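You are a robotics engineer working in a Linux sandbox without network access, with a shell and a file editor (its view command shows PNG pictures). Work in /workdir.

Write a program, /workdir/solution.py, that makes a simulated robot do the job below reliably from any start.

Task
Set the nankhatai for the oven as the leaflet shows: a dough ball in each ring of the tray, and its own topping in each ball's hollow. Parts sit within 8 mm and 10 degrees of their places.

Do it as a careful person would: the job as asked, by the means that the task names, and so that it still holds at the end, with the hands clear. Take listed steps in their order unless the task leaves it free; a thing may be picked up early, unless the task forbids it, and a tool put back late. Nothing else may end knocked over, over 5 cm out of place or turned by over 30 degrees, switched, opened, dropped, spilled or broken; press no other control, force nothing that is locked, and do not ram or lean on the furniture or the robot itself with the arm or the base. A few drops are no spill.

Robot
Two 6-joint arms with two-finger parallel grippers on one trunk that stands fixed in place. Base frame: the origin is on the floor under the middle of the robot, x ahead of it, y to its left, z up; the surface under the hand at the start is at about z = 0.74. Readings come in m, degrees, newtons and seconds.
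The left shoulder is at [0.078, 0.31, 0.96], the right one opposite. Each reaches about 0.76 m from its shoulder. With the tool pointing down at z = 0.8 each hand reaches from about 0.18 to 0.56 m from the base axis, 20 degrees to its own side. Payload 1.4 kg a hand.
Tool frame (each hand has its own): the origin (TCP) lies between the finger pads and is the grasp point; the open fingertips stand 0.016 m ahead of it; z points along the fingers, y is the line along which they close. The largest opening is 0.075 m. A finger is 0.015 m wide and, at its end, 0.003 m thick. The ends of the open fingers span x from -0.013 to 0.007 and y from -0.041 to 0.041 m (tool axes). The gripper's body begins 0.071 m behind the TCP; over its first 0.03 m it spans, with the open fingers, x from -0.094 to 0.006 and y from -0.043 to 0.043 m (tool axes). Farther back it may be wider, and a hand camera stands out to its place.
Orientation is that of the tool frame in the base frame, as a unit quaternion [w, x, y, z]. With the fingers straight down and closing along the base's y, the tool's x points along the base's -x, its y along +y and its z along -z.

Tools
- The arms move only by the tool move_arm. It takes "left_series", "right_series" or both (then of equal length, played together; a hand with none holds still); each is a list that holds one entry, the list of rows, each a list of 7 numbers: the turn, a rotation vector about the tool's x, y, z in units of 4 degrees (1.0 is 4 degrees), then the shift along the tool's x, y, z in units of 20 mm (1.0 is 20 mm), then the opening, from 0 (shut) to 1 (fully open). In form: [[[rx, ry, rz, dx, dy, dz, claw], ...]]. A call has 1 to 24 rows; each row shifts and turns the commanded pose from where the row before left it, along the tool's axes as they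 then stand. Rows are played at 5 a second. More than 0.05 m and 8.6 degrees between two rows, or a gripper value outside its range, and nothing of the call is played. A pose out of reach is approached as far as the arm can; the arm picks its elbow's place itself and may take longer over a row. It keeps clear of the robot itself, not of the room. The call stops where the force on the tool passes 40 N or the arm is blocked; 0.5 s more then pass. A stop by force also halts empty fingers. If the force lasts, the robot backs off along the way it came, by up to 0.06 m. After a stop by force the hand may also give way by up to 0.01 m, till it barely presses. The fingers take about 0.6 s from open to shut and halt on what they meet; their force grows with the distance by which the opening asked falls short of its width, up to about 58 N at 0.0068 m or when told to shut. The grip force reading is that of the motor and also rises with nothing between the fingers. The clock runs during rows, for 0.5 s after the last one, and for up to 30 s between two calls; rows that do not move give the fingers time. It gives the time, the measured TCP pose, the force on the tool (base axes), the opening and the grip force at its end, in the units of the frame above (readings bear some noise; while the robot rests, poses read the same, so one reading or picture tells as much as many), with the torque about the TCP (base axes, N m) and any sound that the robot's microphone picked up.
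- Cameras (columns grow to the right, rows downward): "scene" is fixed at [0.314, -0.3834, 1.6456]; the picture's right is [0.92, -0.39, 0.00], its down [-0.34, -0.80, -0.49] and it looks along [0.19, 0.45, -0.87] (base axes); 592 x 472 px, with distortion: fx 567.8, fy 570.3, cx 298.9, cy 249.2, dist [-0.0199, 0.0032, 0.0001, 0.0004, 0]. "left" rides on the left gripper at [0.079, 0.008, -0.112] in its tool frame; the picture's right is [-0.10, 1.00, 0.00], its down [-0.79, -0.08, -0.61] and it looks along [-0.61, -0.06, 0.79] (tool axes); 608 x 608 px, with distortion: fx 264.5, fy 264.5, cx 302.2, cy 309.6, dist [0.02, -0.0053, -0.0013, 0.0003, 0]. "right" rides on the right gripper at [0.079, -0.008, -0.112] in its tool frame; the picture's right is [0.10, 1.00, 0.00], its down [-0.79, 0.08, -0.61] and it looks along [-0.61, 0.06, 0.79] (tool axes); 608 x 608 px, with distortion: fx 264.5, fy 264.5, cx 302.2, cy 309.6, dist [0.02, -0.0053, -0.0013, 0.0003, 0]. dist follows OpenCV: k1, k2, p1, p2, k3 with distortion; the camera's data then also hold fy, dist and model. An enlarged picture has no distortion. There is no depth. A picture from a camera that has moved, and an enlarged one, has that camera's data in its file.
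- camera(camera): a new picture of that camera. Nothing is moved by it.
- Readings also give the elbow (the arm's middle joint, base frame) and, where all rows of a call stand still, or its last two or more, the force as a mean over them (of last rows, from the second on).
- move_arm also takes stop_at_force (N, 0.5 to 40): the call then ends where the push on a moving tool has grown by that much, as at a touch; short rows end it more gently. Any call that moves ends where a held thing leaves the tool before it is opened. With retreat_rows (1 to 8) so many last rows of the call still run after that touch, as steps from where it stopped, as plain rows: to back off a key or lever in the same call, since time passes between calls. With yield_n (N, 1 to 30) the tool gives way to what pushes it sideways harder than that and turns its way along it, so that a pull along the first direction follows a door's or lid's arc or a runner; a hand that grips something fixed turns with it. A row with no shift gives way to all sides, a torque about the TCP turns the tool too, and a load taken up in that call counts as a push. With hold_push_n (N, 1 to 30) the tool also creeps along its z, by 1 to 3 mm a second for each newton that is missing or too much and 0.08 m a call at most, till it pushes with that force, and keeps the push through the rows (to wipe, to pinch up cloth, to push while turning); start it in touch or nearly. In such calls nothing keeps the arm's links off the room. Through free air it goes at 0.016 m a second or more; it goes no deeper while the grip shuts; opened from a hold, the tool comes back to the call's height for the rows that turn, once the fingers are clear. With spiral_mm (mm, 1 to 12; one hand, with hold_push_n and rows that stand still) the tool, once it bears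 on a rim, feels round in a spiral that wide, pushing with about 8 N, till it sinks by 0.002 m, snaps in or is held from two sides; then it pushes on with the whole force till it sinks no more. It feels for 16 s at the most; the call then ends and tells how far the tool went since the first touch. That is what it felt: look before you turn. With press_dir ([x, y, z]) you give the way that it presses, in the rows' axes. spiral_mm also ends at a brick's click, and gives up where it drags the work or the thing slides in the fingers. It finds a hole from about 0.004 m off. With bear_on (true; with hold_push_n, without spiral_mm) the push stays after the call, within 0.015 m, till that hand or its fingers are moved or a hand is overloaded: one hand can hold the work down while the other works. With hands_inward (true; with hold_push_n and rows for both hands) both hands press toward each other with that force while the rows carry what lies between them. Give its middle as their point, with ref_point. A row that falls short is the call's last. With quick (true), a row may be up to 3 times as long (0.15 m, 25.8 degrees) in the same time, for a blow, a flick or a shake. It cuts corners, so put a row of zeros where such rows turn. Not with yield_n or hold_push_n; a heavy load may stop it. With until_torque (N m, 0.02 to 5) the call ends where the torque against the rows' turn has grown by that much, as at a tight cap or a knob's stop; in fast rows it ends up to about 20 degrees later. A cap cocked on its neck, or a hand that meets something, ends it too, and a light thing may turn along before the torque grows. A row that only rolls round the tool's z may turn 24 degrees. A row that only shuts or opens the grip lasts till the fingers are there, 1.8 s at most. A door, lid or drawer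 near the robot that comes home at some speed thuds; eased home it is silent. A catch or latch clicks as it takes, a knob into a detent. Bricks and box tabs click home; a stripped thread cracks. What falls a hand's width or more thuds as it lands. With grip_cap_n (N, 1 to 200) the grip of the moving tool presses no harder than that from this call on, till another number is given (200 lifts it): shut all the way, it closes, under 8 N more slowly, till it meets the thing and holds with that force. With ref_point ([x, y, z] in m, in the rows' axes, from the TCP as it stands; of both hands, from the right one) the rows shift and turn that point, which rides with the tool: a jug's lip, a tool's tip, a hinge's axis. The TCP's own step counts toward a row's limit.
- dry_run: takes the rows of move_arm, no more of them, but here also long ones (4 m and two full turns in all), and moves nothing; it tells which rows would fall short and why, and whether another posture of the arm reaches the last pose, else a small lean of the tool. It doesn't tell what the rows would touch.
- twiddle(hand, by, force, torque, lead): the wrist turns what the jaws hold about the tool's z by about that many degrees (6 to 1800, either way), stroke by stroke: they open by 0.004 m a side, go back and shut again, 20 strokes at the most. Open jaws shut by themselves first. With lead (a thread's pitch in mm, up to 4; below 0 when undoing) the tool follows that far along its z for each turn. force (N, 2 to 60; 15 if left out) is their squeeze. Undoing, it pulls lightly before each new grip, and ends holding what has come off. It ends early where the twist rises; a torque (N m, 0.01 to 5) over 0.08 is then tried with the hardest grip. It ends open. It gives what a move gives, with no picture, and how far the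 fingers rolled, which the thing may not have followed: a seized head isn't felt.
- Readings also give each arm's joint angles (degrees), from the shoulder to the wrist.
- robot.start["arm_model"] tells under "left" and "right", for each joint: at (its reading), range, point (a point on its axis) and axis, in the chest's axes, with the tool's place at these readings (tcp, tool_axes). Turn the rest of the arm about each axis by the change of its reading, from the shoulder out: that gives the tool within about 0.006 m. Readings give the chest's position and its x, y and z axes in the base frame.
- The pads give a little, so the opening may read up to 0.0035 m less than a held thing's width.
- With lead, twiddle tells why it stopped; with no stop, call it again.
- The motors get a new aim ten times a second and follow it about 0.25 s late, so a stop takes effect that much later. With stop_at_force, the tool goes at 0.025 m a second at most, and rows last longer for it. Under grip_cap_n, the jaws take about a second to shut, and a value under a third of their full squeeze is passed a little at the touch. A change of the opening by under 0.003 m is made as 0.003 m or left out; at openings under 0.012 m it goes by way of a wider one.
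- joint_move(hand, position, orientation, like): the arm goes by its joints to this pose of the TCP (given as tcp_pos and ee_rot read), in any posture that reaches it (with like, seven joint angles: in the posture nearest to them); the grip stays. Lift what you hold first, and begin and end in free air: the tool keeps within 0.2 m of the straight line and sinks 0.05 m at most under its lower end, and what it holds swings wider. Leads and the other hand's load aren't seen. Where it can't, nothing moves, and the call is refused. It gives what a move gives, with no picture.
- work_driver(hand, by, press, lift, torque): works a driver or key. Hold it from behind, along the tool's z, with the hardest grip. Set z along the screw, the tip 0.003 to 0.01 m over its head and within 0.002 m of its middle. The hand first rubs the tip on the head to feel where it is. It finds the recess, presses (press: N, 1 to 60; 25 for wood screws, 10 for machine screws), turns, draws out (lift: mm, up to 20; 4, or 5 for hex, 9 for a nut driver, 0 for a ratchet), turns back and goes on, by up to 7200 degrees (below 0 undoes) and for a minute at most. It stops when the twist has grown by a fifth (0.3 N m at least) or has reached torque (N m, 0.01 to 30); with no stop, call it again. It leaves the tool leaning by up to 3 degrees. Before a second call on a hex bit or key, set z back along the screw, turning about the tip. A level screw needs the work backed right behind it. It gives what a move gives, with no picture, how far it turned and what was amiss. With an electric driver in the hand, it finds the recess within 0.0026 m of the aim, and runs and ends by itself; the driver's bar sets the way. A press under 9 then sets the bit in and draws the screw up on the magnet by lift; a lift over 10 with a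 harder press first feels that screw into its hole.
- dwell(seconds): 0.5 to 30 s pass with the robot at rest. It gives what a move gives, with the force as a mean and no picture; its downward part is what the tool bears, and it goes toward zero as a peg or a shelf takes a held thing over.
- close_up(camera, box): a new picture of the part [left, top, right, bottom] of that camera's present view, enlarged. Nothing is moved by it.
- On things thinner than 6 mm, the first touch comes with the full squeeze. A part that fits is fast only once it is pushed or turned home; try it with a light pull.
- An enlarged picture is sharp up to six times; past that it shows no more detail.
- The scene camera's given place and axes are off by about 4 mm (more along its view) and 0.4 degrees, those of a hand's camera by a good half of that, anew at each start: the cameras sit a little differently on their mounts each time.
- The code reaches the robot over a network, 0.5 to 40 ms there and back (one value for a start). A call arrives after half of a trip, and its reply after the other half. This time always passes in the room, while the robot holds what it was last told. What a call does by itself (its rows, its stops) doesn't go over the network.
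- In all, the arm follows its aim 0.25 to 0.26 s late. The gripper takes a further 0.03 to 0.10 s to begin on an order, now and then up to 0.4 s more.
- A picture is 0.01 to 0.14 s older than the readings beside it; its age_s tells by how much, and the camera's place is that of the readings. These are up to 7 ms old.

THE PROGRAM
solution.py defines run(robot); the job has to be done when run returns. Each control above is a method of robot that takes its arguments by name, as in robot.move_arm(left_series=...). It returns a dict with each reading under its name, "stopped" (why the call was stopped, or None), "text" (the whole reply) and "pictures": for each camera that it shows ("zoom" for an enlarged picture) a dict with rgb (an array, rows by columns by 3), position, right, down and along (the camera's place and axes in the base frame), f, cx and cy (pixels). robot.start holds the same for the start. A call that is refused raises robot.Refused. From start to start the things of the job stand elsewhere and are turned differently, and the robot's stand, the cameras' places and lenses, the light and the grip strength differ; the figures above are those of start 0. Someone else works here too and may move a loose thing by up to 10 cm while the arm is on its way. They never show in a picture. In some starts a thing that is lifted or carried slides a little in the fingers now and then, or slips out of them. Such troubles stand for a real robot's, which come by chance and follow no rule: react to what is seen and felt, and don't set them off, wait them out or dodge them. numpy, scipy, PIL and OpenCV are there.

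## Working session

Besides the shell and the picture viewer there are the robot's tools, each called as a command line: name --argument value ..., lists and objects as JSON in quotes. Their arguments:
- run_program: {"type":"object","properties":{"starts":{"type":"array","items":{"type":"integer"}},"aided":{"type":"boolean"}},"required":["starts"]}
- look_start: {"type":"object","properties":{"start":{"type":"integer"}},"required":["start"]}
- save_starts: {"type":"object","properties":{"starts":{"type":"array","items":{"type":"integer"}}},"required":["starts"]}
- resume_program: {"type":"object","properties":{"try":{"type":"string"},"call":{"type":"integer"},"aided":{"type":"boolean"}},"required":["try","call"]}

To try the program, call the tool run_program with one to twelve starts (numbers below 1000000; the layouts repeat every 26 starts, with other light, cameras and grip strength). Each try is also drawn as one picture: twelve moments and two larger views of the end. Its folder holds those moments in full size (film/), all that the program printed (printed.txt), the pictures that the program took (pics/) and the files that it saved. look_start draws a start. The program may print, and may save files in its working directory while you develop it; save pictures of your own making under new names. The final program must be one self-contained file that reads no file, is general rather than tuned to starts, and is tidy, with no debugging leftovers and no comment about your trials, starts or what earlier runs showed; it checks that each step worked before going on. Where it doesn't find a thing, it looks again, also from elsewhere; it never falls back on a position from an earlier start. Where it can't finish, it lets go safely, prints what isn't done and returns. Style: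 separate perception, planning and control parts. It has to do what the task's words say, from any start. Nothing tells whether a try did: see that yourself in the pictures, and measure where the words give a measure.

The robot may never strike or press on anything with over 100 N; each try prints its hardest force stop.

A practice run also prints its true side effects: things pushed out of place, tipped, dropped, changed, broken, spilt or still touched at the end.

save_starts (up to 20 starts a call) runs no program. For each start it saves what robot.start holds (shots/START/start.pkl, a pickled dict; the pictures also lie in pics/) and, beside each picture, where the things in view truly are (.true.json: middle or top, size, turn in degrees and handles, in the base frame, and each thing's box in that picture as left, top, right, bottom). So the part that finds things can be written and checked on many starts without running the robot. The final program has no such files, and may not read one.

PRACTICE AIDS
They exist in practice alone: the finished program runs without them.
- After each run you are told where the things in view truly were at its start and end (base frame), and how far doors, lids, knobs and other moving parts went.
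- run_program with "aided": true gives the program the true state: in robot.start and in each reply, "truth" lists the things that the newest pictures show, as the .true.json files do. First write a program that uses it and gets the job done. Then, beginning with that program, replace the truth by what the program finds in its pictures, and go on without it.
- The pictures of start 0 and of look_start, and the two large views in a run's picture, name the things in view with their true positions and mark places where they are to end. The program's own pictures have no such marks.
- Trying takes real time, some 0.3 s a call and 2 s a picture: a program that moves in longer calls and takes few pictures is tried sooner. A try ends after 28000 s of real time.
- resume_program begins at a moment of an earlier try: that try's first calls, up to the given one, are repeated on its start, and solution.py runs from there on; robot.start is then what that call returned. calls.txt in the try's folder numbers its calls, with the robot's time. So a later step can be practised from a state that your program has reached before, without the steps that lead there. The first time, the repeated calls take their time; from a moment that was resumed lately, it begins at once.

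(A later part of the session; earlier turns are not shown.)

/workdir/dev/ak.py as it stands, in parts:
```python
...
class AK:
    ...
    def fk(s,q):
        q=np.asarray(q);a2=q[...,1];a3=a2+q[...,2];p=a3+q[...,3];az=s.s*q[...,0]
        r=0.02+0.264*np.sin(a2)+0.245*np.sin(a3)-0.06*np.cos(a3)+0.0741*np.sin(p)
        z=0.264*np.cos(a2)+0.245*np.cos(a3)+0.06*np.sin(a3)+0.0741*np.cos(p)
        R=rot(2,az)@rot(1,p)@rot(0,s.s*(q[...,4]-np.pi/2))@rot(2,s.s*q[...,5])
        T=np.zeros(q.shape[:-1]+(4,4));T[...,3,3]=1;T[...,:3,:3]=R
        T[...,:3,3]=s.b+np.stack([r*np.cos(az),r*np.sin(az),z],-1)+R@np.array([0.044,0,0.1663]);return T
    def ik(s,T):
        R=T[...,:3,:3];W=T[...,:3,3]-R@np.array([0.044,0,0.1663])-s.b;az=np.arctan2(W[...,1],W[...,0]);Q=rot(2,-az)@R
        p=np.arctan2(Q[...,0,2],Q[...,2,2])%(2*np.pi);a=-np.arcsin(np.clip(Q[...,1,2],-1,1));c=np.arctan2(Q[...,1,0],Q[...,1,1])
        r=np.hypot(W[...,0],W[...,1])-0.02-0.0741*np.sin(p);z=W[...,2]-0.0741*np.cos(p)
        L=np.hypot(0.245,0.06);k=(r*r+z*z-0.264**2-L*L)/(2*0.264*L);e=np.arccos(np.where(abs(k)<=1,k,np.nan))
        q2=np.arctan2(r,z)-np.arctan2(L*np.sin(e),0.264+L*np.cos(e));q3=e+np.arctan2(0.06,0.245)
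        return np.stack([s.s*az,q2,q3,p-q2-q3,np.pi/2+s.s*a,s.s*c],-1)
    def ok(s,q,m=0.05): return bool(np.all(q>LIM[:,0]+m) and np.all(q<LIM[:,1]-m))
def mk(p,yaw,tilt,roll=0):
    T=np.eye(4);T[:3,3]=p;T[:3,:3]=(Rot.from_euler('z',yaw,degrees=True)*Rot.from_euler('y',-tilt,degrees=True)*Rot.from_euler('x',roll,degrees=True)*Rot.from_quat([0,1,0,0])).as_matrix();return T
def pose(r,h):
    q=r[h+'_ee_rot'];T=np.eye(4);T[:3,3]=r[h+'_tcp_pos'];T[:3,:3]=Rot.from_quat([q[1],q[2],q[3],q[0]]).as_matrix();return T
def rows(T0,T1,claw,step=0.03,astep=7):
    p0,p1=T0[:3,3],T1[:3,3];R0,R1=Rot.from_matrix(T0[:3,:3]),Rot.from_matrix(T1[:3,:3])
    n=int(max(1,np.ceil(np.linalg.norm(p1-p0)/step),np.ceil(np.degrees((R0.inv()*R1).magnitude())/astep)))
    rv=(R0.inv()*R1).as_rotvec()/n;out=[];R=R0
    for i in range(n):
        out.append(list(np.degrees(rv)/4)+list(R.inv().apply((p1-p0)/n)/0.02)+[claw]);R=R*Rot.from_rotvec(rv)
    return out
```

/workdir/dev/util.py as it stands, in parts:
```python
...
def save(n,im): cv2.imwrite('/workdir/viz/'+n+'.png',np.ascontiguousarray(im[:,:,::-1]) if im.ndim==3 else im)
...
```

```bash
cd /workdir; cat dev/exp2.py; cat dev/pnp.py; cat dev/fine.py; cat dev/util.py
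```

```text
def run(robot):
    log=[];rng=np.random.default_rng(1)
    tray=[t for t in robot.start['truth'] if 'tray' in t['name']][0]['centre']
    cmd={h:pose(robot.start,h) for h in ('left','right')};K={h:AK(h) for h in cmd}
    def go(h,T,claw=1.0,still=2):
        q0,q1=K[h].ik(cmd[h]),K[h].ik(T);n=int(np.ceil(np.abs(q1-q0).max()/0.09)+1e-9) or 1;R=[]
        for i in range(1,n+1):
            U=K[h].fk(q0+(q1-q0)*i/n);R+=rows(cmd[h],U,claw,0.045,8);cmd[h]=U
        R+=[[0]*6+[claw]]*still
        for i in range(0,len(R),24): r=robot.move_arm(**{h+'_series':[R[i:i+24]]})
        if r['stopped']: print(r['stopped'])
        return r
    park={'left':mk([0.25,0.55,0.95],40,0),'right':mk([0.25,-0.5,0.95],-40,0)}
    for h in park: go(h,park[h])
    for h in ('left','right'):
        k=K[h];base=k.b;n=0
        while n<(60 if h=='left' else 30):
            p=np.array([tray[0]+rng.uniform(-0.16,0.07),tray[1]+rng.uniform(-0.13,0.13),rng.uniform(0.83,0.89)])
            az=np.degrees(np.arctan2(p[1]-base[1],p[0]-base[0]))
            tilt=rng.uniform(-25,38);yaw=az+rng.uniform(-1,1)*(110 if rng.random()<0.6 else 20)
            T=mk(p,yaw,tilt,rng.uniform(-20,20));q1=k.ik(T)
            if not k.ok(q1) or q1[2]<0.5: continue
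            cam=T@[0.079,0,-0.112,1]
            if cam[0]>0.62 or np.linalg.norm(cam[:2]-tray[:2])>0.22: continue
            n+=1
            if n==1: go(h,mk([0.38,p[1]*0.3+base[1]*0.7,0.92],az,10))
            qp=k.ik(cmd[h]);r=go(h,T);pic=robot.camera(camera=h)['pictures'][h]
            log.append(dict(h=h,cmd=T,r=r,pic=pic,qp=qp))
        if h=='left':
          for T in (mk([0.45,0.15,0.82],-20,10),mk([0.58,0.12,0.81],-20,35)):
            go(h,mk([0.45,0.15,0.88],-20,10));r=go(h,T);q=k.ik(T)
            for i,d in enumerate([1]*14+[-1]*20+[1]*4+[0]*2):
                q=q+np.radians(0.2)*d*np.array([0.5,1,1,1,0.5,0.5]);r=go(h,k.fk(q),still=0);e=dict(h=h,step=d,qc=q,r=r)
                if i%3==0: e['pic']=robot.camera(camera=h)['pictures'][h]
                log.append(e)
        go(h,mk([0.38,base[1],0.92],0,10));go(h,park[h])
    pickle.dump((robot.start,log),open('log.pkl','wb'))
from util import *
from kin import *
from scipy.optimize import least_squares
def rays(p,uv):
    K=np.array([[p['f'],0,p['cx']],[0,p.get('fy',p['f']),p['cy']],[0,0,1]])
    n=cv2.undistortPointsIter(np.asarray(uv,float).reshape(-1,1,2),K,np.array(p.get('dist',np.zeros(5)),float),None,None,(3,20,1e-9)).reshape(-1,2)
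    return np.c_[n,np.ones(len(n))]
def camT(p):
    T=np.eye(4);T[:3,:3]=Rot.from_matrix(np.array([p['right'],p['down'],p['along']]).T).as_matrix();T[:3,3]=p['position'];return T
def hit(T,r,z):
    d=r@T[:3,:3].T;t=(z-T[2,3])/d[:,2];return T[:3,3]+d*t[:,None],t
def rings(c,yaw,a=0.085,b=0.068):
    y=np.radians(yaw);u=np.array([np.cos(y),np.sin(y)]);v=np.array([-np.sin(y),np.cos(y)])
    return np.array([np.array(c[:2])+i*a*u+j*b*v for j in (1,0,-1) for i in (-1,0,1)])
def ringpix(p,T,z):
    rgb=p['rgb'];g=rgb[...,0].astype(np.float32)
    cl=cv2.morphologyEx(rgb,cv2.MORPH_CLOSE,cv2.getStructuringElement(cv2.MORPH_ELLIPSE,(13,13))).astype(np.float32)
    m=((g<0.72*cl[...,0])&(cl[...,0]>cl[...,2]*1.2)&(cl[...,0]<cl[...,1]*1.35)&(cl[...,0]>70)).astype(np.uint8)
    n,l,st,c=cv2.connectedComponentsWithStats(m);out=[]
    for i in range(1,n):
        if st[i,4]<40: continue
        r,cc=np.nonzero(l==i);R=rays(p,np.c_[cc,r]);X,t=hit(T,R,z)
        if t.min()<=0 or t.max()>0.6: continue
        A=np.c_[2*X[:,:2],np.ones(len(X))];s=np.linalg.lstsq(A,(X[:,:2]**2).sum(1),rcond=None)[0];rad=np.sqrt(s[2]+s[0]**2+s[1]**2)
        d=np.linalg.norm(X[:,:2]-s[:2],axis=1);span=1-np.linalg.norm(((X[:,:2]-s[:2])/d[:,None]).mean(0))
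        if 0.017<rad<0.036 and d.std()<0.13*rad and span>0.3: out.append((s[:2],R,1-g[r,cc]/cl[r,cc,0]))
    return out
def dT(T,x):
    U=T.copy();U[:3,:3]=Rot.from_rotvec(x[3:]).as_matrix()@T[:3,:3];U[:3,3]+=x[:3];return U
def solve(p,C,z,T=None,rad=0.025):
    T=camT(p) if T is None else T
    o=ringpix(p,T,z)
    if len(o)<3: return None
    ce=np.array([a[0] for a in o]);best=None
    near=np.argmin(np.linalg.norm(ce-T[:2,3],axis=1))
    for k in np.argsort(np.linalg.norm(C-ce[near],axis=1))[:3]:
        sh=C[k]-ce[near];idx=np.argmin(np.linalg.norm((ce+sh)[:,None]-C[None],axis=2),1)
        R=np.vstack([a[1][::2] for a in o]);tc=np.vstack([np.tile(C[i],(len(a[1][::2]),1)) for a,i in zip(o,idx)])
        def f(x):
            X,t=hit(dT(T,x),R,z);return (np.linalg.norm(X[:,:2]-tc,axis=1)-rad)*1000
        s=least_squares(f,np.r_[sh,0,0,0,0],loss='soft_l1',x_scale=[1,1,1,5,5,5]);rms=np.sqrt(np.mean(s.fun**2))
        sc=rms+np.linalg.norm(s.x[:3])*5
        if best is None or sc<best[0]: best=(sc,dT(T,s.x),rms,len(o))
    return best[1:]
if __name__=='__main__':
  import sys
  for s in (1,2,10):
    st,log=pickle.load(open(f'../runs/006_start{s}/log.pkl','rb'));tr=[t for t in st['truth'] if 'tray' in t['name']][0];C=rings(tr['centre'],tr['yaw'])
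    out=[]
    for l in log:
        if 'cmd' not in l: continue
        b=solve(l['pic'],C,0.742);T=camT(l['pic']);h=l['h']
        l['fit']=b
        if b is None: continue
        if s==1: print(h[0],np.array(l['r'][h+'_joint angles'])[J],b[2],round(b[1],2),((b[0][:3,3]-T[:3,3])*1000).round(1),np.degrees(Rot.from_matrix(b[0][:3,:3]@T[:3,:3].T).as_rotvec()).round(2))
    for l in log: l['pic'].pop('rgb')
    pickle.dump((st,log),open(f'cal{s}.pkl','wb'))
from pnp import *
from ak import *
def project(p,T,X):
    c=(X-T[:3,3])@T[:3,:3];z=np.maximum(c[...,2],1e-3);x=c[...,0]/z;y=c[...,1]/z
    k1,k2,p1,p2,k3=p.get('dist',np.zeros(5));r=np.minimum(x*x+y*y,4);g=1+k1*r+k2*r*r+k3*r**3
    xd=x*g+2*p1*x*y+p2*(r+2*x*x);yd=y*g+p1*(r+2*y*y)+2*p2*x*y
    return np.stack([p['f']*xd+p['cx'],p.get('fy',p['f'])*yd+p['cy']],-1)
def ringpts(p,T,C,z,reach=0.004,rad=0.025):
    a=np.linspace(0,2*np.pi,48,endpoint=False);n=np.c_[np.cos(a),np.sin(a)];s=np.linspace(-reach,reach,41)
    X=C[:,None,None,:]+n[None,:,None,:]*(rad+s)[None,None,:,None];X=np.concatenate([X,np.full(X.shape[:-1]+(1,),z)],-1).reshape(-1,len(s),3)
    uv=project(p,T,X).astype(np.float32);im=cv2.remap(p['rgb'].astype(np.float32),uv[...,0],uv[...,1],cv2.INTER_LINEAR,borderValue=0)
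    g=im[...,0]+im[...,1];lo=g.min(1);e0,e1=g[:,:4].mean(1),g[:,-4:].mean(1);hi=(e0+e1)/2
    w=np.maximum((hi-0.25*(hi-lo))[:,None]-g,0);c=(w*s).sum(1)/(w.sum(1)+1e-9);sp=np.sqrt((w*(s-c[:,None])**2).sum(1)/(w.sum(1)+1e-9))
    px=np.linalg.norm(uv[:,-1]-uv[:,0],axis=1)/(2*reach)
    ok=(lo<0.7*hi)&(abs(e0-e1)<0.15*hi)&(sp<0.001)&(hi>120)&(px>500)&(im[:,0,0]>im[:,0,2]*1.15)
    i=np.nonzero(ok)[0];Y=X[i,0]+(X[i,-1]-X[i,0])*((c[i]+reach)/(2*reach))[:,None]
    return ((Y-T[:3,3])@T[:3,:3]),i//48,px[i]
def refine(p,T,C,z):
    for it in range(3):
        R,idx,px=ringpts(p,T,C,z)
        if len(R)<60: return None
        def f(x):
            X,t=hit(dT(T,x),R,z);return (np.linalg.norm(X[:,:2]-C[idx],axis=1)-0.025)*px
        s=least_squares(f,np.zeros(6),loss='soft_l1',f_scale=0.2,x_scale=[1,1,1,5,5,5]);T=dT(T,s.x)
    return T,np.median(abs(s.fun)),(R,idx,px)
if __name__=='__main__':
  for s in (1,18):
    st,log=pickle.load(open(f'../runs/007_start{s}/log.pkl','rb'));tr=[t for t in st['truth'] if 'tray' in t['name']][0];C=rings(tr['centre'],tr['yaw'])
    for l in log:
        if 'pic' not in l: continue
        b=solve(l['pic'],C,0.742);l['fit']=None if b is None else refine(l['pic'],b[0],C,0.742);l['pic'].pop('rgb')
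    print([(round(l['fit'][1],2),len(l['fit'][2][0])) if l['fit'] else None for l in log if 'pic' in l][:30])
    pickle.dump((st,log),open(f'calb{s}.pkl','wb'))
import json,cv2,numpy as np,pickle
def loadpic(f):
    f=f.replace('.png','')
    d=json.load(open(f+'.json'))
    for k in ['position','right','down','along','dist']:
        if k in d: d[k]=np.array(d[k],float)
    d['rgb']=cv2.imread(f+'.png')[:,:,::-1].copy()
    return d
def proj(p,X):
    R=np.array([p['right'],p['down'],p['along']]);c=(np.asarray(X)-p['position'])@R.T
    x=c[...,0]/c[...,2];y=c[...,1]/c[...,2]
    k1,k2,p1,p2,k3=p.get('dist',np.zeros(5));r=x*x+y*y;g=1+k1*r+k2*r*r+k3*r**3
    xd=x*g+2*p1*x*y+p2*(r+2*x*x);yd=y*g+p1*(r+2*y*y)+2*p2*x*y
    return np.stack([p['f']*xd+p['cx'],p.get('fy',p['f'])*yd+p['cy']],-1)
def ortho(p,x0,x1,y0,y1,z,res=0.0005):
    xs=np.arange(x1,x0,-res);ys=np.arange(y1,y0,-res)
    X,Y=np.meshgrid(xs,ys,indexing='ij');uv=proj(p,np.stack([X,Y,np.full_like(X,z)],-1)).astype(np.float32)
    return cv2.remap(p['rgb'],uv[...,0],uv[...,1],cv2.INTER_LINEAR),xs,ys
def save(n,im): cv2.imwrite('/workdir/viz/'+n+'.png',np.ascontiguousarray(im[:,:,::-1]) if im.ndim==3 else im)
def scat(x,y,c=None,title='',w=300,h=240):
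    im=np.full((h,w,3),255,np.uint8);x=np.asarray(x,float);y=np.asarray(y,float);x0,x1,y0,y1=x.min(),x.max(),y.min(),y.max()
    for i in range(len(x)):
        col=(0,0,0) if c is None else ((220,0,0) if c[i]>0 else (0,0,220))
        cv2.circle(im,(int(40+(x[i]-x0)/(x1-x0+1e-9)*(w-50)),int(h-20-(y[i]-y0)/(y1-y0+1e-9)*(h-40))),2,col,-1)
    for t,p in((f'{y1:.2f}',(0,24)),(f'{y0:.2f}',(0,h-20)),(f'{x0:.2f}',(35,h-4)),(f'{x1:.2f}',(w-45,h-4)),(title,(90,12))): cv2.putText(im,t,p,0,0.4,(0,0,0))
    cv2.rectangle(im,(0,0),(w-1,h-1),(150,150,150));return im
```

```bash
cd /workdir; cat dev/fit6.py; cat dev/fit3.py | head -60; cat dev/tips2.py; cat dev/fric.py | head -40; cat stats.py dev/stats.py 2>/dev/null | head -60
```

```text
from fit3 import *
import fit2
sets=[]
for s in (1,18):
  for h in ('left','right'):
    k,D,st=data(s,h)
    Xm=np.eye(4);Xm[:3,3]=np.median([d['X'][:3,3] for d in D],0);Xm[:3,:3]=Rot.from_matrix([d['X'][:3,:3] for d in D]).mean().as_matrix()
    sig=np.r_[[0.05]*6,[0.005]*6,[0.005]*6,[0.003]*3,[0.006]*3,[0.02]*3,[0.03]*3,[0.003]*2,0.05]
    Q=np.array([d['q'] for d in D]);G=np.array([d['g'] for d in D]);M=np.array([d['mv'] for d in D]);TT=np.array([d['T'] for d in D]);tip=np.linalg.inv(Xm)[:,3]
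    use=np.array([d['step'] is None and d['q'][2]>0.85 for d in D]);T0=TT;c0=np.r_[st['truth'][0]['centre'][:2],0.742]
    def model(x):
        B=se3(x[24:30]);B[:3,3]+=k.b-B[:3,:3]@k.b
        dq=x[:6]+x[6:12]*G+x[12:18]*M;dq[:,3:5]+=x[30:32]*np.tanh(G[:,3:5]/0.06)
        return B@k.fk(Q+dq)
    def res(x):
        x=x*sig;T=model(x)@Xm@se3(x[18:24])
        TT=T0.copy();TT[:,:3,3]=c0+(TT[:,:3,3]-c0)*(1+x[32])
        return np.c_[((TT-T)@tip)[:,:3]*1000,np.degrees(Rot.from_matrix(TT[:,:3,:3]@T[:,:3,:3].transpose(0,2,1)).as_rotvec())]
    r=least_squares(lambda x:np.r_[(res(x)[use]*[1,1,1,5,5,5]).ravel(),x*0.3],np.zeros(33),loss='cauchy',f_scale=0.5);x=r.x*sig;R=res(r.x)
    print(s,h,use.sum(),'b',np.degrees(x[:6]),'c',np.degrees(x[6:12]),'bl',np.degrees(x[12:18]),np.degrees(x[30:32]),'scale',x[32]*100,'\n   cam',x[18:21]*1000,np.degrees(x[21:24]),'base',x[24:27]*1000,np.degrees(x[27:30]),'med',np.median(abs(R[use]),0))
    Xt=Xm@se3(x[18:24]);print('   true cam',Xt[:3,3]*1000,'nominal',Xm[:3,3]*1000,Rot.from_matrix(Xm[:3,:3]).as_rotvec()*1000)
    o=[d['obs'] for d in D];
    def f(y):
        r=[]
        for d in D[:25]:
            R,idx,px=d['obs'];X,t=hit(d['T'],R,0.742);C=rings(st['truth'][0]['centre'],st['truth'][0]['yaw'],0.085+y[1],0.068+y[2]);r.append(np.linalg.norm(X[:,:2]-C[idx],axis=1)-0.025-y[0])
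        return np.concatenate(r)*1000
    print('   ring dims',least_squares(f,np.zeros(3),loss='soft_l1',f_scale=0.1).x*1000)
from fine import *
from fric import qread
from fit2 import se3
np.set_printoptions(precision=2,suppress=True,linewidth=200)
def grav(k,q):
    a2=q[1];a3=a2+q[2];p=a3+q[3];T=k.fk(q);Q=rot(2,-k.s*q[0])@T[:3,:3]
    e=0.264*np.sin(a2);f=0.245*np.sin(a3)-0.06*np.cos(a3);w=0.0741*np.sin(p);c=Q@[0.003,0,0.06]
    t4=1.1*(w+c[0])+0.45*w*0.8;t3=t4+1.55*f+1.0*f/2;t2=t3+2.55*e+1.4*e/2
    t5=1.1*np.cross(c,[0,0,-1])@(rot(1,p)@[k.s,0,0])
    return 9.81*np.array([0,t2,t3,t4,t5,0])
def data(s,h):
    st,log=pickle.load(open(f'calb{s}.pkl','rb'));k=AK(h);D=[];prev=None
    for l in log:
        if l['h']!=h: continue
        q=qread(k,l['r'],h);qp=l.get('qp',prev);prev=q
        if 'pic' not in l or l['fit'] is None or l['fit'][1]>0.25 or len(l['fit'][2][0])<200: continue
        qc=k.ik(l['cmd']) if 'cmd' in l else l['qc']
        D.append(dict(q=q,X=np.linalg.inv(k.fk(q))@camT(l['pic']),T=l['fit'][0],g=grav(k,q),mv=np.sign(q-qp),trk=q-qc,step=l.get('step'),obs=l['fit'][2]))
    return k,D,st
if __name__=='__main__':
 P=[];n=0
 for s in (1,18):
  for h in ('left','right'):
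    k,D,st=data(s,h);X=D[0]['X'];print(np.std([d['X'][:3,3] for d in D],0)*1000)
    sig=np.r_[[0.05]*6,[0.005]*6,[0.005]*6,[0.003]*3,[0.006]*3,[0.02]*3,[0.002]*3]
    def res(x):
        x=x*sig;o=[]
        for d in D:
            B=se3(x[24:30]);B[:3,3]+=k.b-B[:3,:3]@k.b
            T=B@k.fk(d['q']+x[:6]+x[6:12]*d['g']+x[12:18]*d['mv'])@d['X']@se3(x[18:24])
            tip=np.linalg.inv(d['X'])[:,3]
            o.append(np.r_[((d['T']-T)@tip)[:3]*1000,np.degrees(Rot.from_matrix(d['T'][:3,:3]@T[:3,:3].T).as_rotvec())])
        return np.array(o)
    r=least_squares(lambda x:np.r_[(res(x)*[1,1,1,5,5,5]).ravel(),x*0.4],np.zeros(30),loss='soft_l1');x=r.x*sig;R=res(r.x)
    print(s,h,len(D),'b',np.degrees(x[:6]),'c',np.degrees(x[6:12]),'bl',np.degrees(x[12:18]),'\n   cam',x[18:21]*1000,np.degrees(x[21:24]),'base',x[24:27]*1000,np.degrees(x[27:]),'rms',R.std(0),'med',np.median(abs(R),0))
    B=se3(x[24:30]);B[:3,3]+=k.b-B[:3,:3]@k.b
    E=np.degrees([k.ik(np.linalg.inv(B)@d['T']@np.linalg.inv(d['X']@se3(x[18:24])))-d['q'] for d in D]);G=np.array([d['g'] for d in D]);M=np.array([d['mv'] for d in D]);TR=np.array([d['trk'] for d in D]);Q=np.array([d['q'] for d in D])
    P.append(np.hstack([scat(G[:,j] if j in(1,2,3,4) else Q[:,j],E[:,j],M[:,j],f'{s}{h} j{j+1}') for j in range(6)]))
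    n+=1
 save('a',np.vstack(P))
from fine import *
np.set_printoptions(precision=2,suppress=True,linewidth=200)
def apexes(p,X,w):
    out=[]
    for sg in (-1,1):
        y=sg*(w/2+0.001)+np.linspace(-0.008,0.008,321);t=np.linspace(0.009,-0.009,361)
        P=np.array([0.004,0,0.016])+t[:,None,None]*np.array([0.86,0,0.51])+y[None,:,None]*np.array([0,1,0])
        uv=project(p,X,P).astype(np.float32);g=cv2.remap(p['rgb'][...,0].astype(np.float32),uv[...,0],uv[...,1],cv2.INTER_LINEAR)
        g=cv2.GaussianBlur(g,(0,0),2);thr=(np.percentile(g,5)+np.median(g[:40]))/2;m=g<thr
        top=np.nonzero(m.sum(1)>=12)[0][0];c=np.nonzero(m[top+20])[0].mean()
        a=P[top,0].copy();a[1]=np.interp(c,np.arange(len(y)),y);out.append(a)
    return np.array(out)
if __name__=='__main__':
  for s in (1,2,10):
    st,log=pickle.load(open(f'../runs/006_start{s}/log.pkl','rb'))
    for h in ('left','right'):
        F=[l for l in log if 'fing' in l and l['h']==h]
        X=np.linalg.inv(pose(F[0]['r'],h))@camT(F[0]['pic']);W=np.array([l['r'][h+'_grip_width'] for l in F[:4]])
        A=np.array([apexes(l['pic'],X,w) for l,w in zip(F[:4],W)])
        sep=A[:,1,1]-A[:,0,1];k=np.polyfit(W,sep,1);print(s,h,'slope %.4f  thick %.2f'%(k[0],k[1]/k[0]*1000),(sep-np.polyval(k,W))*1000,'mid',(A.mean(1)[:,1]*1000),'x',A[:,:,0].ravel()*1000)
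        tip=X[:3,3]+(A[0].mean(0)-X[:3,3])/k[0];print('   tip',tip*1000,'rel cam',(tip-X[:3,3])*1000)
        if s==1:
            p=F[0]['pic'];Xs=X.copy();Xs[:3,3]-=tip-np.array([0.004,0,0.016]);ims=[]
            for sg in (-1,1):
                xs=np.linspace(0.012,-0.04,521);zs=np.linspace(-0.03,0.022,521);P=np.stack(np.broadcast_arrays(xs[None],sg*0.03755,zs[:,None]),-1);uv=project(p,Xs,P).astype(np.float32)
                im=cv2.remap(p['rgb'],uv[...,0],uv[...,1],cv2.INTER_CUBIC);im=(255*(im/255.)**0.6).astype(np.uint8);im[::100]=im[:,20::100]=(255,0,0);ims.append(im)
            save('f'+h,np.hstack(ims))
  save('a',np.vstack([cv2.imread(f'../viz/f{h}.png')[...,::-1] for h in('left','right')]))
from fine import *
np.set_printoptions(precision=2,suppress=True,linewidth=200)
def qread(k,r,h):
    q=np.radians(r[h+'_joint angles'])[J];M=pose(r,h)
    f=lambda x:np.r_[(x-q)/0.0005,(k.fk(x)[:3,3]-M[:3,3])/0.0001,Rot.from_matrix(k.fk(x)[:3,:3]@M[:3,:3].T).as_rotvec()/0.0006]
    return least_squares(f,q).x
if __name__=='__main__':
    st,log=pickle.load(open('calb1.pkl','rb'));k=AK('left')
    S=[l for l in log if 'step' in l]
    for i,l in enumerate(S):
        q=qread(k,l['r'],'left')
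        if i%40==0:q0=q
        if i<40 or i%2==0: print(l['step'],np.degrees(q-q0),np.degrees(q-l['qc']))
import json,glob,numpy as np
def things(s):
    T=[]
    for c in ['scene','left','right']:
        for t in json.load(open(f'shots/{s}/pics/000_{c}.true.json'))['things']:
            if not any(u['centre']==t['centre'] for u in T): T.append(t)
    return T
if __name__=='__main__':
  allb=[];allt=[]
  for s in range(26):
    T=things(s)
    tr=[t for t in T if 'tray' in t['name']][0]
    b=[t for t in T if 'ball' in t['name']]; tp=[t for t in T if 'ball' not in t['name'] and 'tray' not in t['name']]
    allb+=[t['centre'] for t in b];allt+=[t['centre'] for t in tp]
    print(s,tr['centre'],tr['yaw'],len(b),len(tp),' | '.join(f"{t['name'].split()[0][:3] if 'pist' in t['name'] else t['name'].split()[1][:3]} t{t['tilt']} z{t['centre'][2]}" for t in T if t['tilt']>2))
  print(np.min(allb,0),np.max(allb,0));print(np.min(allt,0),np.max(allt,0))
  print({t['name'] for s in range(26) for t in things(s)})
```

View /workdir/start0/pics/000_scene.png

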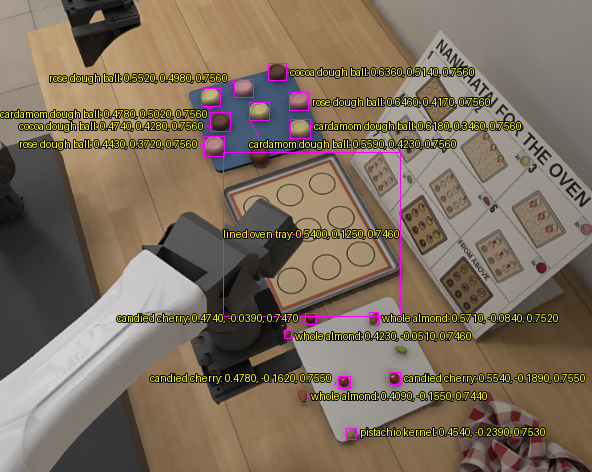

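```bash
cd /workdir; python stats.py; cat shots/22/pics/000_scene.true.json | head -c 1500; cat shots/22/pics/000_scene.json; ls runs/007_start1 runs/007_start1/pics | head -30; cat runs/007_start1/printed.txt | head -40
```

```text
0 [0.54, 0.125, 0.746] -90.0 8 7 alm t180 z0.744 | alm t72 z0.746
1 [0.532, 0.087, 0.746] -90.0 8 7 alm t72 z0.746
2 [0.549, 0.034, 0.746] -84.0 8 7 alm t45 z0.749 | che t161 z0.747 | che t90 z0.749
3 [0.547, 0.12, 0.746] -89.0 8 7 dou t26 z0.755 | pis t180 z0.745
4 [0.527, 0.248, 0.746] -89.0 8 7 alm t72 z0.746 | dou t28 z0.755 | che t118 z0.748
5 [0.54, 0.125, 0.746] -90.0 8 7 dou t27 z0.755 | che t161 z0.747
6 [0.54, 0.125, 0.746] -90.0 8 7 
7 [0.55, 0.078, 0.746] -178.0 8 7 dou t27 z0.755 | che t161 z0.747 | pis t76 z0.746
8 [0.54, 0.125, 0.746] -90.0 8 7 dou t23 z0.755 | che t90 z0.749
9 [0.527, 0.126, 0.746] -91.0 8 7 dou t22 z0.754 | che t161 z0.747
10 [0.531, 0.072, 0.746] -90.0 8 7 alm t45 z0.746 | che t161 z0.747 | che t161 z0.747
11 [0.516, 0.183, 0.746] -91.0 8 7 che t180 z0.747 | che t180 z0.747
12 [0.554, 0.231, 0.746] -89.0 8 7 che t161 z0.747
13 [0.52, 0.221, 0.746] -90.0 8 7 dou t29 z0.756 | pis t180 z0.745
14 [0.54, 0.125, 0.746] -90.0 8 7 alm t180 z0.744 | che t118 z0.748
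15 [0.533, 0.13, 0.746] -87.0 8 7 dou t22 z0.754 | che t118 z0.748
16 [0.507, 0.25, 0.746] -96.0 8 7 dou t26 z0.755 | che t161 z0.747
17 [0.54, 0.125, 0.746] -90.0 8 7 che t161 z0.747
18 [0.548, 0.07, 0.746] -87.0 8 7 
19 [0.54, 0.075, 0.746] -90.0 8 7 alm t180 z0.744 | alm t56 z0.749 | dou t27 z0.755 | pis t37 z0.748
20 [0.513, 0.173, 0.746] -89.0 8 7 che t118 z0.748
21 [0.538, 0.056, 0.746] -176.0 9 6 dou t18 z0.753 | che t161 z0.747 | dou t26 z0.755 | pis t76 z0.746
22 [0.544, 0.225, 0.746] -89.0 8 7 alm t73 z0.746 | alm t100 z0.746 | che t118 z0.748
23 [0.553, 0.228, 0.746] -92.0 8 7 dou t23 z0.754 | alm t180 z0.744 | pis t52 z0.749 | dou t25 z0.755
24 [0.514, 0.167, 0.746] -92.0 8 7 alm t72 z0.746 | dou t24 z0.755 | dou t23 z0.754 | che t180 z0.747
25 [0.541, 0.177, 0.746] -89.0 8 7 alm t61 z0.75 | alm t72 z0.746
[0.413 0.237 0.753] [0.656 0.63  0.756]
[ 0.372 -0.345  0.744] [0.654 0.071 0.755]
{'pistachio kernel', 'candied cherry', 'rose dough ball', 'whole almond', 'cardamom dough ball', 'cocoa dough ball', 'lined oven tray'}
{"time_s": 0.0, "things": [{"name": "lined oven tray", "centre": [0.544, 0.225, 0.746], "size": [0.29, 0.24, 0.013], "yaw": -89.0, "tilt": 0, "foot_top_z": [0.74, 0.753], "box": [158, 175, 334, 344]}, {"name": "cardamom dough ball", "centre": [0.524, 0.516, 0.756], "size": [0.041, 0.04, 0.017], "yaw": -21.0, "tilt": 0, "foot_top_z": [0.748, 0.765], "box": [127, 346, 149, 368]}, {"name": "whole almond", "centre": [0.617, 0.038, 0.746], "size": [0.024, 0.014, 0.009], "yaw": 94.0, "tilt": 73, "foot_top_z": [0.737, 0.756], "box": [287, 174, 296, 182]}, {"name": "cardamom dough ball", "centre": [0.609, 0.446, 0.756], "size": [0.041, 0.04, 0.017], "yaw": -90.0, "tilt": 0, "foot_top_z": [0.748, 0.765], "box": [131, 291, 152, 311]}, {"name": "whole almond",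 "centre": [0.493, -0.175, 0.746], "size": [0.024, 0.014, 0.009], "yaw": 1.0, "tilt": 100, "foot_top_z": [0.737, 0.756], "box": [397, 154, 405, 162]}, {"name": "cardamom dough ball", "centre": [0.435, 0.587, 0.756], "size": [0.041, 0.04, 0.017], "yaw": -107.0, "tilt": 0, "foot_top_z": [0.748, 0.765], "box": [124, 407, 147, 424]}, {"name": "whole almond", "centre": [0.612, -0.137, 0.752], "size": [0.024, 0.014, 0.009], "yaw": -169.0, "tilt": 0, "foot_top_z": [0.748, 0.757], "box": [347, 127, 356, 134]}, {"name": "rose dough ball", "centre": [0.438, 0.439, 0.756], "size": [0.041, 0.04, 0.017], "yaw": 137.0, "tilt": 0, "foot_top_z": [0.748, 0.765], "box": [186, 354, 207, 375]}, {"name": "candied cherry", "centre": [0.492, 0.052, 0.748{"position": [0.2405, 0.3557, 1.7914], "right": [-0.6592, -0.752, 0.0], "down": [-0.7176, 0.629, -0.299], "along": [0.2249, -0.1971, -0.9542], "f": 523.8, "cx": 298.9, "cy": 249.2, "fy": 526.1, "dist": [-0.0199, 0.0032, 0.0001, 0.0004, 0], "model": "radial", "age_s": 0.107}runs/007_start1:
calls.txt
film
film.png
log.pkl
pics
printed.txt
solution.py

runs/007_start1/pics:
000_left.json
000_left.png
000_right.json
000_right.png
000_scene.json
000_scene.png
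007_left.json
007_left.png
009_left.json
009_left.png
012_left.json
012_left.png
014_left.json
014_left.png
017_left.json
017_left.png
019_left.json
019_left.png
021_left.json
021_left.png
```

```bash
cd /workdir; cat > dev/exp3.py <<'EOF'
def run(robot):
    log=[];truth=robot.start['truth']
    cmd={h:pose(robot.start,h) for h in ('left','right')};K={h:AK(h) for h in cmd}
    def go(h,T,claw=1.0,still=2):
        q0,q1=K[h].ik(cmd[h]),K[h].ik(T);n=int(np.ceil(np.abs(q1-q0).max()/0.09)+1e-9) or 1;R=[]
        for i in range(1,n+1):
            U=K[h].fk(q0+(q1-q0)*i/n);R+=rows(cmd[h],U,claw,0.045,8);cmd[h]=U
        R+=[[0]*6+[claw]]*still
        for i in range(0,len(R),24): r=robot.move_arm(**{h+'_series':[R[i:i+24]]})
        if r['stopped']: print(r['stopped'])
        return r
    park={'left':mk([0.25,0.55,0.95],40,0),'right':mk([0.25,-0.5,0.95],-40,0)}
    for h in park: go(h,park[h])
    truth=robot.camera(camera='scene')['truth']
    print(len(truth))
    nb=0
    for t in truth:
        if 'tray' in t['name']: continue
        h='right'
        if 'ball' in t['name']:
            h='left';nb+=1
            if nb>2 and t['tilt']<5: continue
        c=np.array(t['centre']);k=K[h];az=np.degrees(np.arctan2(c[1]-k.b[1],c[0]-k.b[0]))
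        for tilt,dyaw,back in ((35,0,0.05),(0,0,0.05),(-10,70,0.05),(-10,-70,0.05)):
            T=mk(c,az+dyaw,tilt);T[:3,3]=c-T[:3,2]*back+T[:3,0]*0.015+[0,0,0.01];q=k.ik(T)
            if not k.ok(q) or q[2]<0.5: continue
            r=go(h,T);pic=robot.camera(camera=h)['pictures'][h]
            R=np.array([pic['right'],pic['down'],pic['along']]);v=R@(c-pic['position']);u=v[:2]/v[2]*pic['f']+[pic['cx'],pic['cy']]
            z=robot.close_up(camera=h,box=[int(u[0]-55),int(u[1]-55),int(u[0]+55),int(u[1]+55)])
            log.append(dict(h=h,t=t,r=r,pic=pic,zoom=z['pictures']['zoom'],tilt=tilt,dyaw=dyaw,truth=z['truth']))
    pickle.dump((robot.start,log),open('log.pkl','wb'))
EOF
cat dev/ak.py dev/exp3.py > solution.py
```

```text
(no output)
```

run_program --starts '[22,0,2,3]' --aided true

```text
start 22: the program ran to its end; ended at 78 s after 61 calls; force stops 0; side effects: none; picture: runs/008_start22/film.png
truly, at the start (base frame, m): lined oven tray middle [0.544, 0.225, 0.746], turned -89.0 degrees; cardamom dough ball middle [0.524, 0.516, 0.756], turned -21.0 degrees; whole almond middle [0.617, 0.038, 0.746], turned 94.0 degrees; cardamom dough ball middle [0.609, 0.446, 0.756], turned -90.0 degrees; whole almond middle [0.493, -0.175, 0.746], turned 1.0 degrees; cardamom dough ball middle [0.435, 0.587, 0.756], turned -107.0 degrees; whole almond middle [0.612, -0.137, 0.752], turned -169.0 degrees; rose dough ball middle [0.438, 0.439, 0.756], turned 137.0 degrees; candied cherry middle [0.492, 0.052, 0.748], turned 173.0 degrees; rose dough ball middle [0.535, 0.594, 0.756], turned -90.0 degrees; candied cherry middle [0.569, -0.152, 0.755], turned -9.0 degrees; rose dough ball middle [0.591, 0.53, 0.756], turned -60.0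 degrees; candied cherry middle [0.451, -0.02, 0.755], turned 124.0 degrees; cocoa dough ball middle [0.615, 0.618, 0.756], turned -83.0 degrees; pistachio kernel middle [0.459, -0.095, 0.753], turned 157.0 degrees; cocoa dough ball middle [0.461, 0.52, 0.756], turned -90.0 degrees
truly, at the end (base frame, m): lined oven tray middle [0.544, 0.225, 0.746], turned -89.0 degrees; cardamom dough ball middle [0.524, 0.516, 0.756], turned -21.0 degrees; whole almond middle [0.617, 0.038, 0.746], turned 94.0 degrees; cardamom dough ball middle [0.609, 0.446, 0.756], turned -90.0 degrees; whole almond middle [0.493, -0.175, 0.746], turned 1.0 degrees; cardamom dough ball middle [0.435, 0.587, 0.756], turned -107.0 degrees; rose dough ball middle [0.438, 0.439, 0.756], turned 137.0 degrees; candied cherry middle [0.492, 0.052, 0.748], turned 173.0 degrees; rose dough ball middle [0.535, 0.594, 0.756], turned -90.0 degrees; rose dough ball middle [0.591, 0.53, 0.756], turned -60.0 degrees; candied cherry middle [0.451, -0.02, 0.755], turned 124.0 degrees; cocoa dough ball middle [0.615, 0.618, 0.756], turned -83.0 degrees; pistachio kernel middle [0.459, -0.095, 0.753], turned 157.0 degrees; cocoa dough ball middle [0.461, 0.52, 0.756], turned -90.0 degrees; pistachio kernel middle [0.581, -0.036, 0.753], turned -32.0 degrees; cocoa dough ball middle [0.535, 0.446, 0.756], turned -90.0 degrees
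stopped in row 17 (right hand): the arm was blocked (forearm on something outside); the commanded pose is now the measured one
16

start 0: the program ran to its end; ended at 106 s after 80 calls; force stops 0; side effects: none; picture: runs/008_start0/film.png
truly, at the start (base frame, m): lined oven tray middle [0.54, 0.125, 0.746], turned -90.0 degrees; cardamom dough ball middle [0.559, 0.423, 0.756], turned -103.0 degrees; whole almond middle [0.571, -0.084, 0.752], turned 41.0 degrees; cardamom dough ball middle [0.618, 0.346, 0.756], turned -93.0 degrees; whole almond middle [0.409, -0.155, 0.744], turned -99.0 degrees; cardamom dough ball middle [0.478, 0.502, 0.756], turned -93.0 degrees; whole almond middle [0.423, -0.051, 0.746], turned -156.0 degrees; rose dough ball middle [0.443, 0.372, 0.756], turned 101.0 degrees; candied cherry middle [0.478, -0.162, 0.755], turned -5.0 degrees; rose dough ball middle [0.552, 0.498, 0.756], turned -93.0 degrees; candied cherry middle [0.554, -0.189, 0.755], turned 127.0 degrees; rose dough ball middle [0.646, 0.417, 0.756], turned -30.0 degrees; candied cherry middle [0.474, -0.039, 0.747], turned -76.0 degrees; cocoa dough ball middle [0.636, 0.514, 0.756], turned 33.0 degrees; pistachio kernel middle [0.454, -0.239, 0.753], turned 23.0 degrees; cocoa dough ball middle [0.474, 0.428, 0.756], turned -93.0 degrees
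truly, at the end (base frame, m): lined oven tray middle [0.54, 0.125, 0.746], turned -90.0 degrees; cardamom dough ball middle [0.559, 0.423, 0.756], turned -103.0 degrees; whole almond middle [0.571, -0.084, 0.752], turned 41.0 degrees; cardamom dough ball middle [0.618, 0.346, 0.756], turned -93.0 degrees; whole almond middle [0.409, -0.155, 0.744], turned -99.0 degrees; cardamom dough ball middle [0.478, 0.502, 0.756], turned -93.0 degrees; whole almond middle [0.423, -0.051, 0.746], turned -156.0 degrees; rose dough ball middle [0.443, 0.372, 0.756], turned 101.0 degrees; candied cherry middle [0.478, -0.162, 0.755], turned -5.0 degrees; rose dough ball middle [0.552, 0.498, 0.756], turned -93.0 degrees; candied cherry middle [0.554, -0.189, 0.755], turned 127.0 degrees; rose dough ball middle [0.646, 0.417, 0.756], turned -30.0 degrees; candied cherry middle [0.474, -0.039, 0.747], turned -76.0 degrees; cocoa dough ball middle [0.636, 0.514, 0.756], turned 33.0 degrees; pistachio kernel middle [0.454, -0.239, 0.753], turned 23.0 degrees; cocoa dough ball middle [0.474, 0.428, 0.756], turned -93.0 degrees
16

start 2: the program ran to its end; ended at 103 s after 80 calls; force stops 0; side effects: none; picture: runs/008_start2/film.png
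truly, at the start (base frame, m): lined oven tray middle [0.549, 0.034, 0.746], turned -84.0 degrees; cardamom dough ball middle [0.533, 0.343, 0.756], turned -92.0 degrees; whole almond middle [0.576, -0.149, 0.749], turned -132.0 degrees; cardamom dough ball middle [0.636, 0.237, 0.756], turned -33.0 degrees; whole almond middle [0.459, -0.345, 0.752], turned -107.0 degrees; cardamom dough ball middle [0.463, 0.42, 0.756], turned -92.0 degrees; whole almond middle [0.609, -0.215, 0.752], turned -18.0 degrees; rose dough ball middle [0.464, 0.254, 0.756], turned 167.0 degrees; candied cherry middle [0.399, -0.248, 0.747], turned 70.0 degrees; rose dough ball middle [0.537, 0.417, 0.756], turned -92.0 degrees; candied cherry middle [0.571, -0.203, 0.755], turned -46.0 degrees; rose dough ball middle [0.625, 0.327, 0.756], turned 38.0 degrees; candied cherry middle [0.392, -0.19, 0.749], turned -101.0 degrees; cocoa dough ball middle [0.611, 0.414, 0.756], turned -92.0 degrees; pistachio kernel middle [0.489, -0.167, 0.753], turned -23.0 degrees; cocoa dough ball middle [0.438, 0.354, 0.756], turned 89.0 degrees
truly, at the end (base frame, m): lined oven tray middle [0.549, 0.034, 0.746], turned -84.0 degrees; cardamom dough ball middle [0.533, 0.343, 0.756], turned -92.0 degrees; whole almond middle [0.576, -0.149, 0.749], turned -132.0 degrees; cardamom dough ball middle [0.636, 0.237, 0.756], turned -33.0 degrees; whole almond middle [0.459, -0.345, 0.752], turned -107.0 degrees; cardamom dough ball middle [0.463, 0.42, 0.756], turned -92.0 degrees; whole almond middle [0.609, -0.215, 0.752], turned -18.0 degrees; rose dough ball middle [0.464, 0.254, 0.756], turned 167.0 degrees; candied cherry middle [0.399, -0.248, 0.747], turned 70.0 degrees; candied cherry middle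 [0.571, -0.203, 0.755], turned -46.0 degrees; rose dough ball middle [0.625, 0.327, 0.756], turned 38.0 degrees; candied cherry middle [0.392, -0.19, 0.749], turned -101.0 degrees; cocoa dough ball middle [0.611, 0.414, 0.756], turned -92.0 degrees; pistachio kernel middle [0.489, -0.167, 0.753], turned -23.0 degrees; pistachio kernel middle [0.547, -0.224, 0.753], turned 5.0 degrees; cocoa dough ball middle [0.545, 0.241, 0.756], turned -104.0 degrees
16

start 3: the program ran to its end; ended at 118 s after 93 calls; force stops 0; side effects: none; picture: runs/008_start3/film.png
truly, at the start (base frame, m): lined oven tray middle [0.547, 0.12, 0.746], turned -89.0 degrees; cardamom dough ball middle [0.535, 0.421, 0.756], turned -90.0 degrees; whole almond middle [0.507, -0.142, 0.752], turned 55.0 degrees; cardamom dough ball middle [0.593, 0.333, 0.756], turned 11.0 degrees; whole almond middle [0.594, -0.152, 0.752], turned 146.0 degrees; cardamom dough ball middle [0.473, 0.51, 0.756], turned 2.0 degrees; whole almond middle [0.61, -0.113, 0.752], turned 166.0 degrees; rose dough ball middle [0.471, 0.341, 0.756], turned 69.0 degrees; candied cherry middle [0.431, -0.204, 0.755], turned 36.0 degrees; rose dough ball middle [0.535, 0.495, 0.756], turned -90.0 degrees; candied cherry middle [0.528, -0.069, 0.755], turned -11.0 degrees; rose dough ball middle [0.631, 0.408, 0.756], turned -108.0 degrees; candied cherry middle [0.437, -0.255, 0.747], turned 160.0 degrees; cocoa dough ball middle [0.623, 0.497, 0.756], turned -40.0 degrees; cocoa dough ball middle [0.415, 0.413, 0.755], turned 135.0 degrees; pistachio kernel middle [0.638, -0.069, 0.745], turned -118.0 degrees
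truly, at the end (base frame, m): lined oven tray middle [0.547, 0.12, 0.746], turned -89.0 degrees; cardamom dough ball middle [0.466, 0.418, 0.756], turned -98.0 degrees; whole almond middle [0.507, -0.142, 0.752], turned 55.0 degrees; cardamom dough ball middle [0.593, 0.333, 0.756], turned 11.0 degrees; whole almond middle [0.594, -0.152, 0.752], turned 146.0 degrees; cardamom dough ball middle [0.473, 0.51, 0.756], turned 2.0 degrees; whole almond middle [0.61, -0.113, 0.752], turned 166.0 degrees; rose dough ball middle [0.471, 0.341, 0.756], turned 69.0 degrees; candied cherry middle [0.431, -0.204, 0.755], turned 36.0 degrees; rose dough ball middle [0.535, 0.495, 0.756], turned -90.0 degrees; candied cherry middle [0.528, -0.069, 0.755], turned -11.0 degrees; rose dough ball middle [0.631, 0.408, 0.756], turned -108.0 degrees; candied cherry middle [0.437, -0.255, 0.747], turned 160.0 degrees; cocoa dough ball middle [0.623, 0.497, 0.756], turned -40.0 degrees; pistachio kernel middle [0.506, -0.287, 0.745], turned -1.0 degrees; cocoa dough ball middle [0.415, 0.413, 0.755], turned 135.0 degrees
16
```

```bash
cd /workdir/dev; cat > look3.py <<'EOF'
from util import *
import sys
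def sheet(name,flt,starts=(22,0,2,3),maxn=24):
    ims=[]
    for s in starts:
        st,log=pickle.load(open(f'../runs/008_start{s}/log.pkl','rb'))
        for l in log:
            if flt(l['t']):
                im=cv2.resize(l['zoom']['rgb'],(304,304),interpolation=cv2.INTER_AREA);t=l['t']
                cv2.putText(im,f"s{s} t{t['tilt']} y{t['yaw']} v{l['tilt']},{l['dyaw']}",(3,14),0,0.5,(0,0,255));ims.append(im)
    ims=ims[:maxn];n=6
    while len(ims)%n: ims.append(ims[0]*0)
    save(name,np.vstack([np.hstack(ims[i:i+n]) for i in range(0,len(ims),n)]))
sheet('a',lambda t:'almond' in t['name'],(0,22,2))
sheet('b',lambda t:'cherry' in t['name'],(22,2,0))
sheet('c',lambda t:'pist' in t['name'] or 'ball' in t['name'],(3,0,2))
EOF
python look3.py; grep -n blocked ../runs/008_start22/calls.txt | head; head -12 ../runs/008_start22/calls.txt | cut -c1-200
```

```text
1 2.2 s move_arm
2 5.9 s move_arm
3 6.0 s camera
4 9.7 s move_arm
5 9.8 s camera
6 9.8 s close_up
7 15.2 s move_arm
8 16.3 s move_arm
9 16.3 s camera
10 16.4 s close_up
11 18.1 s move_arm
12 18.2 s camera
```

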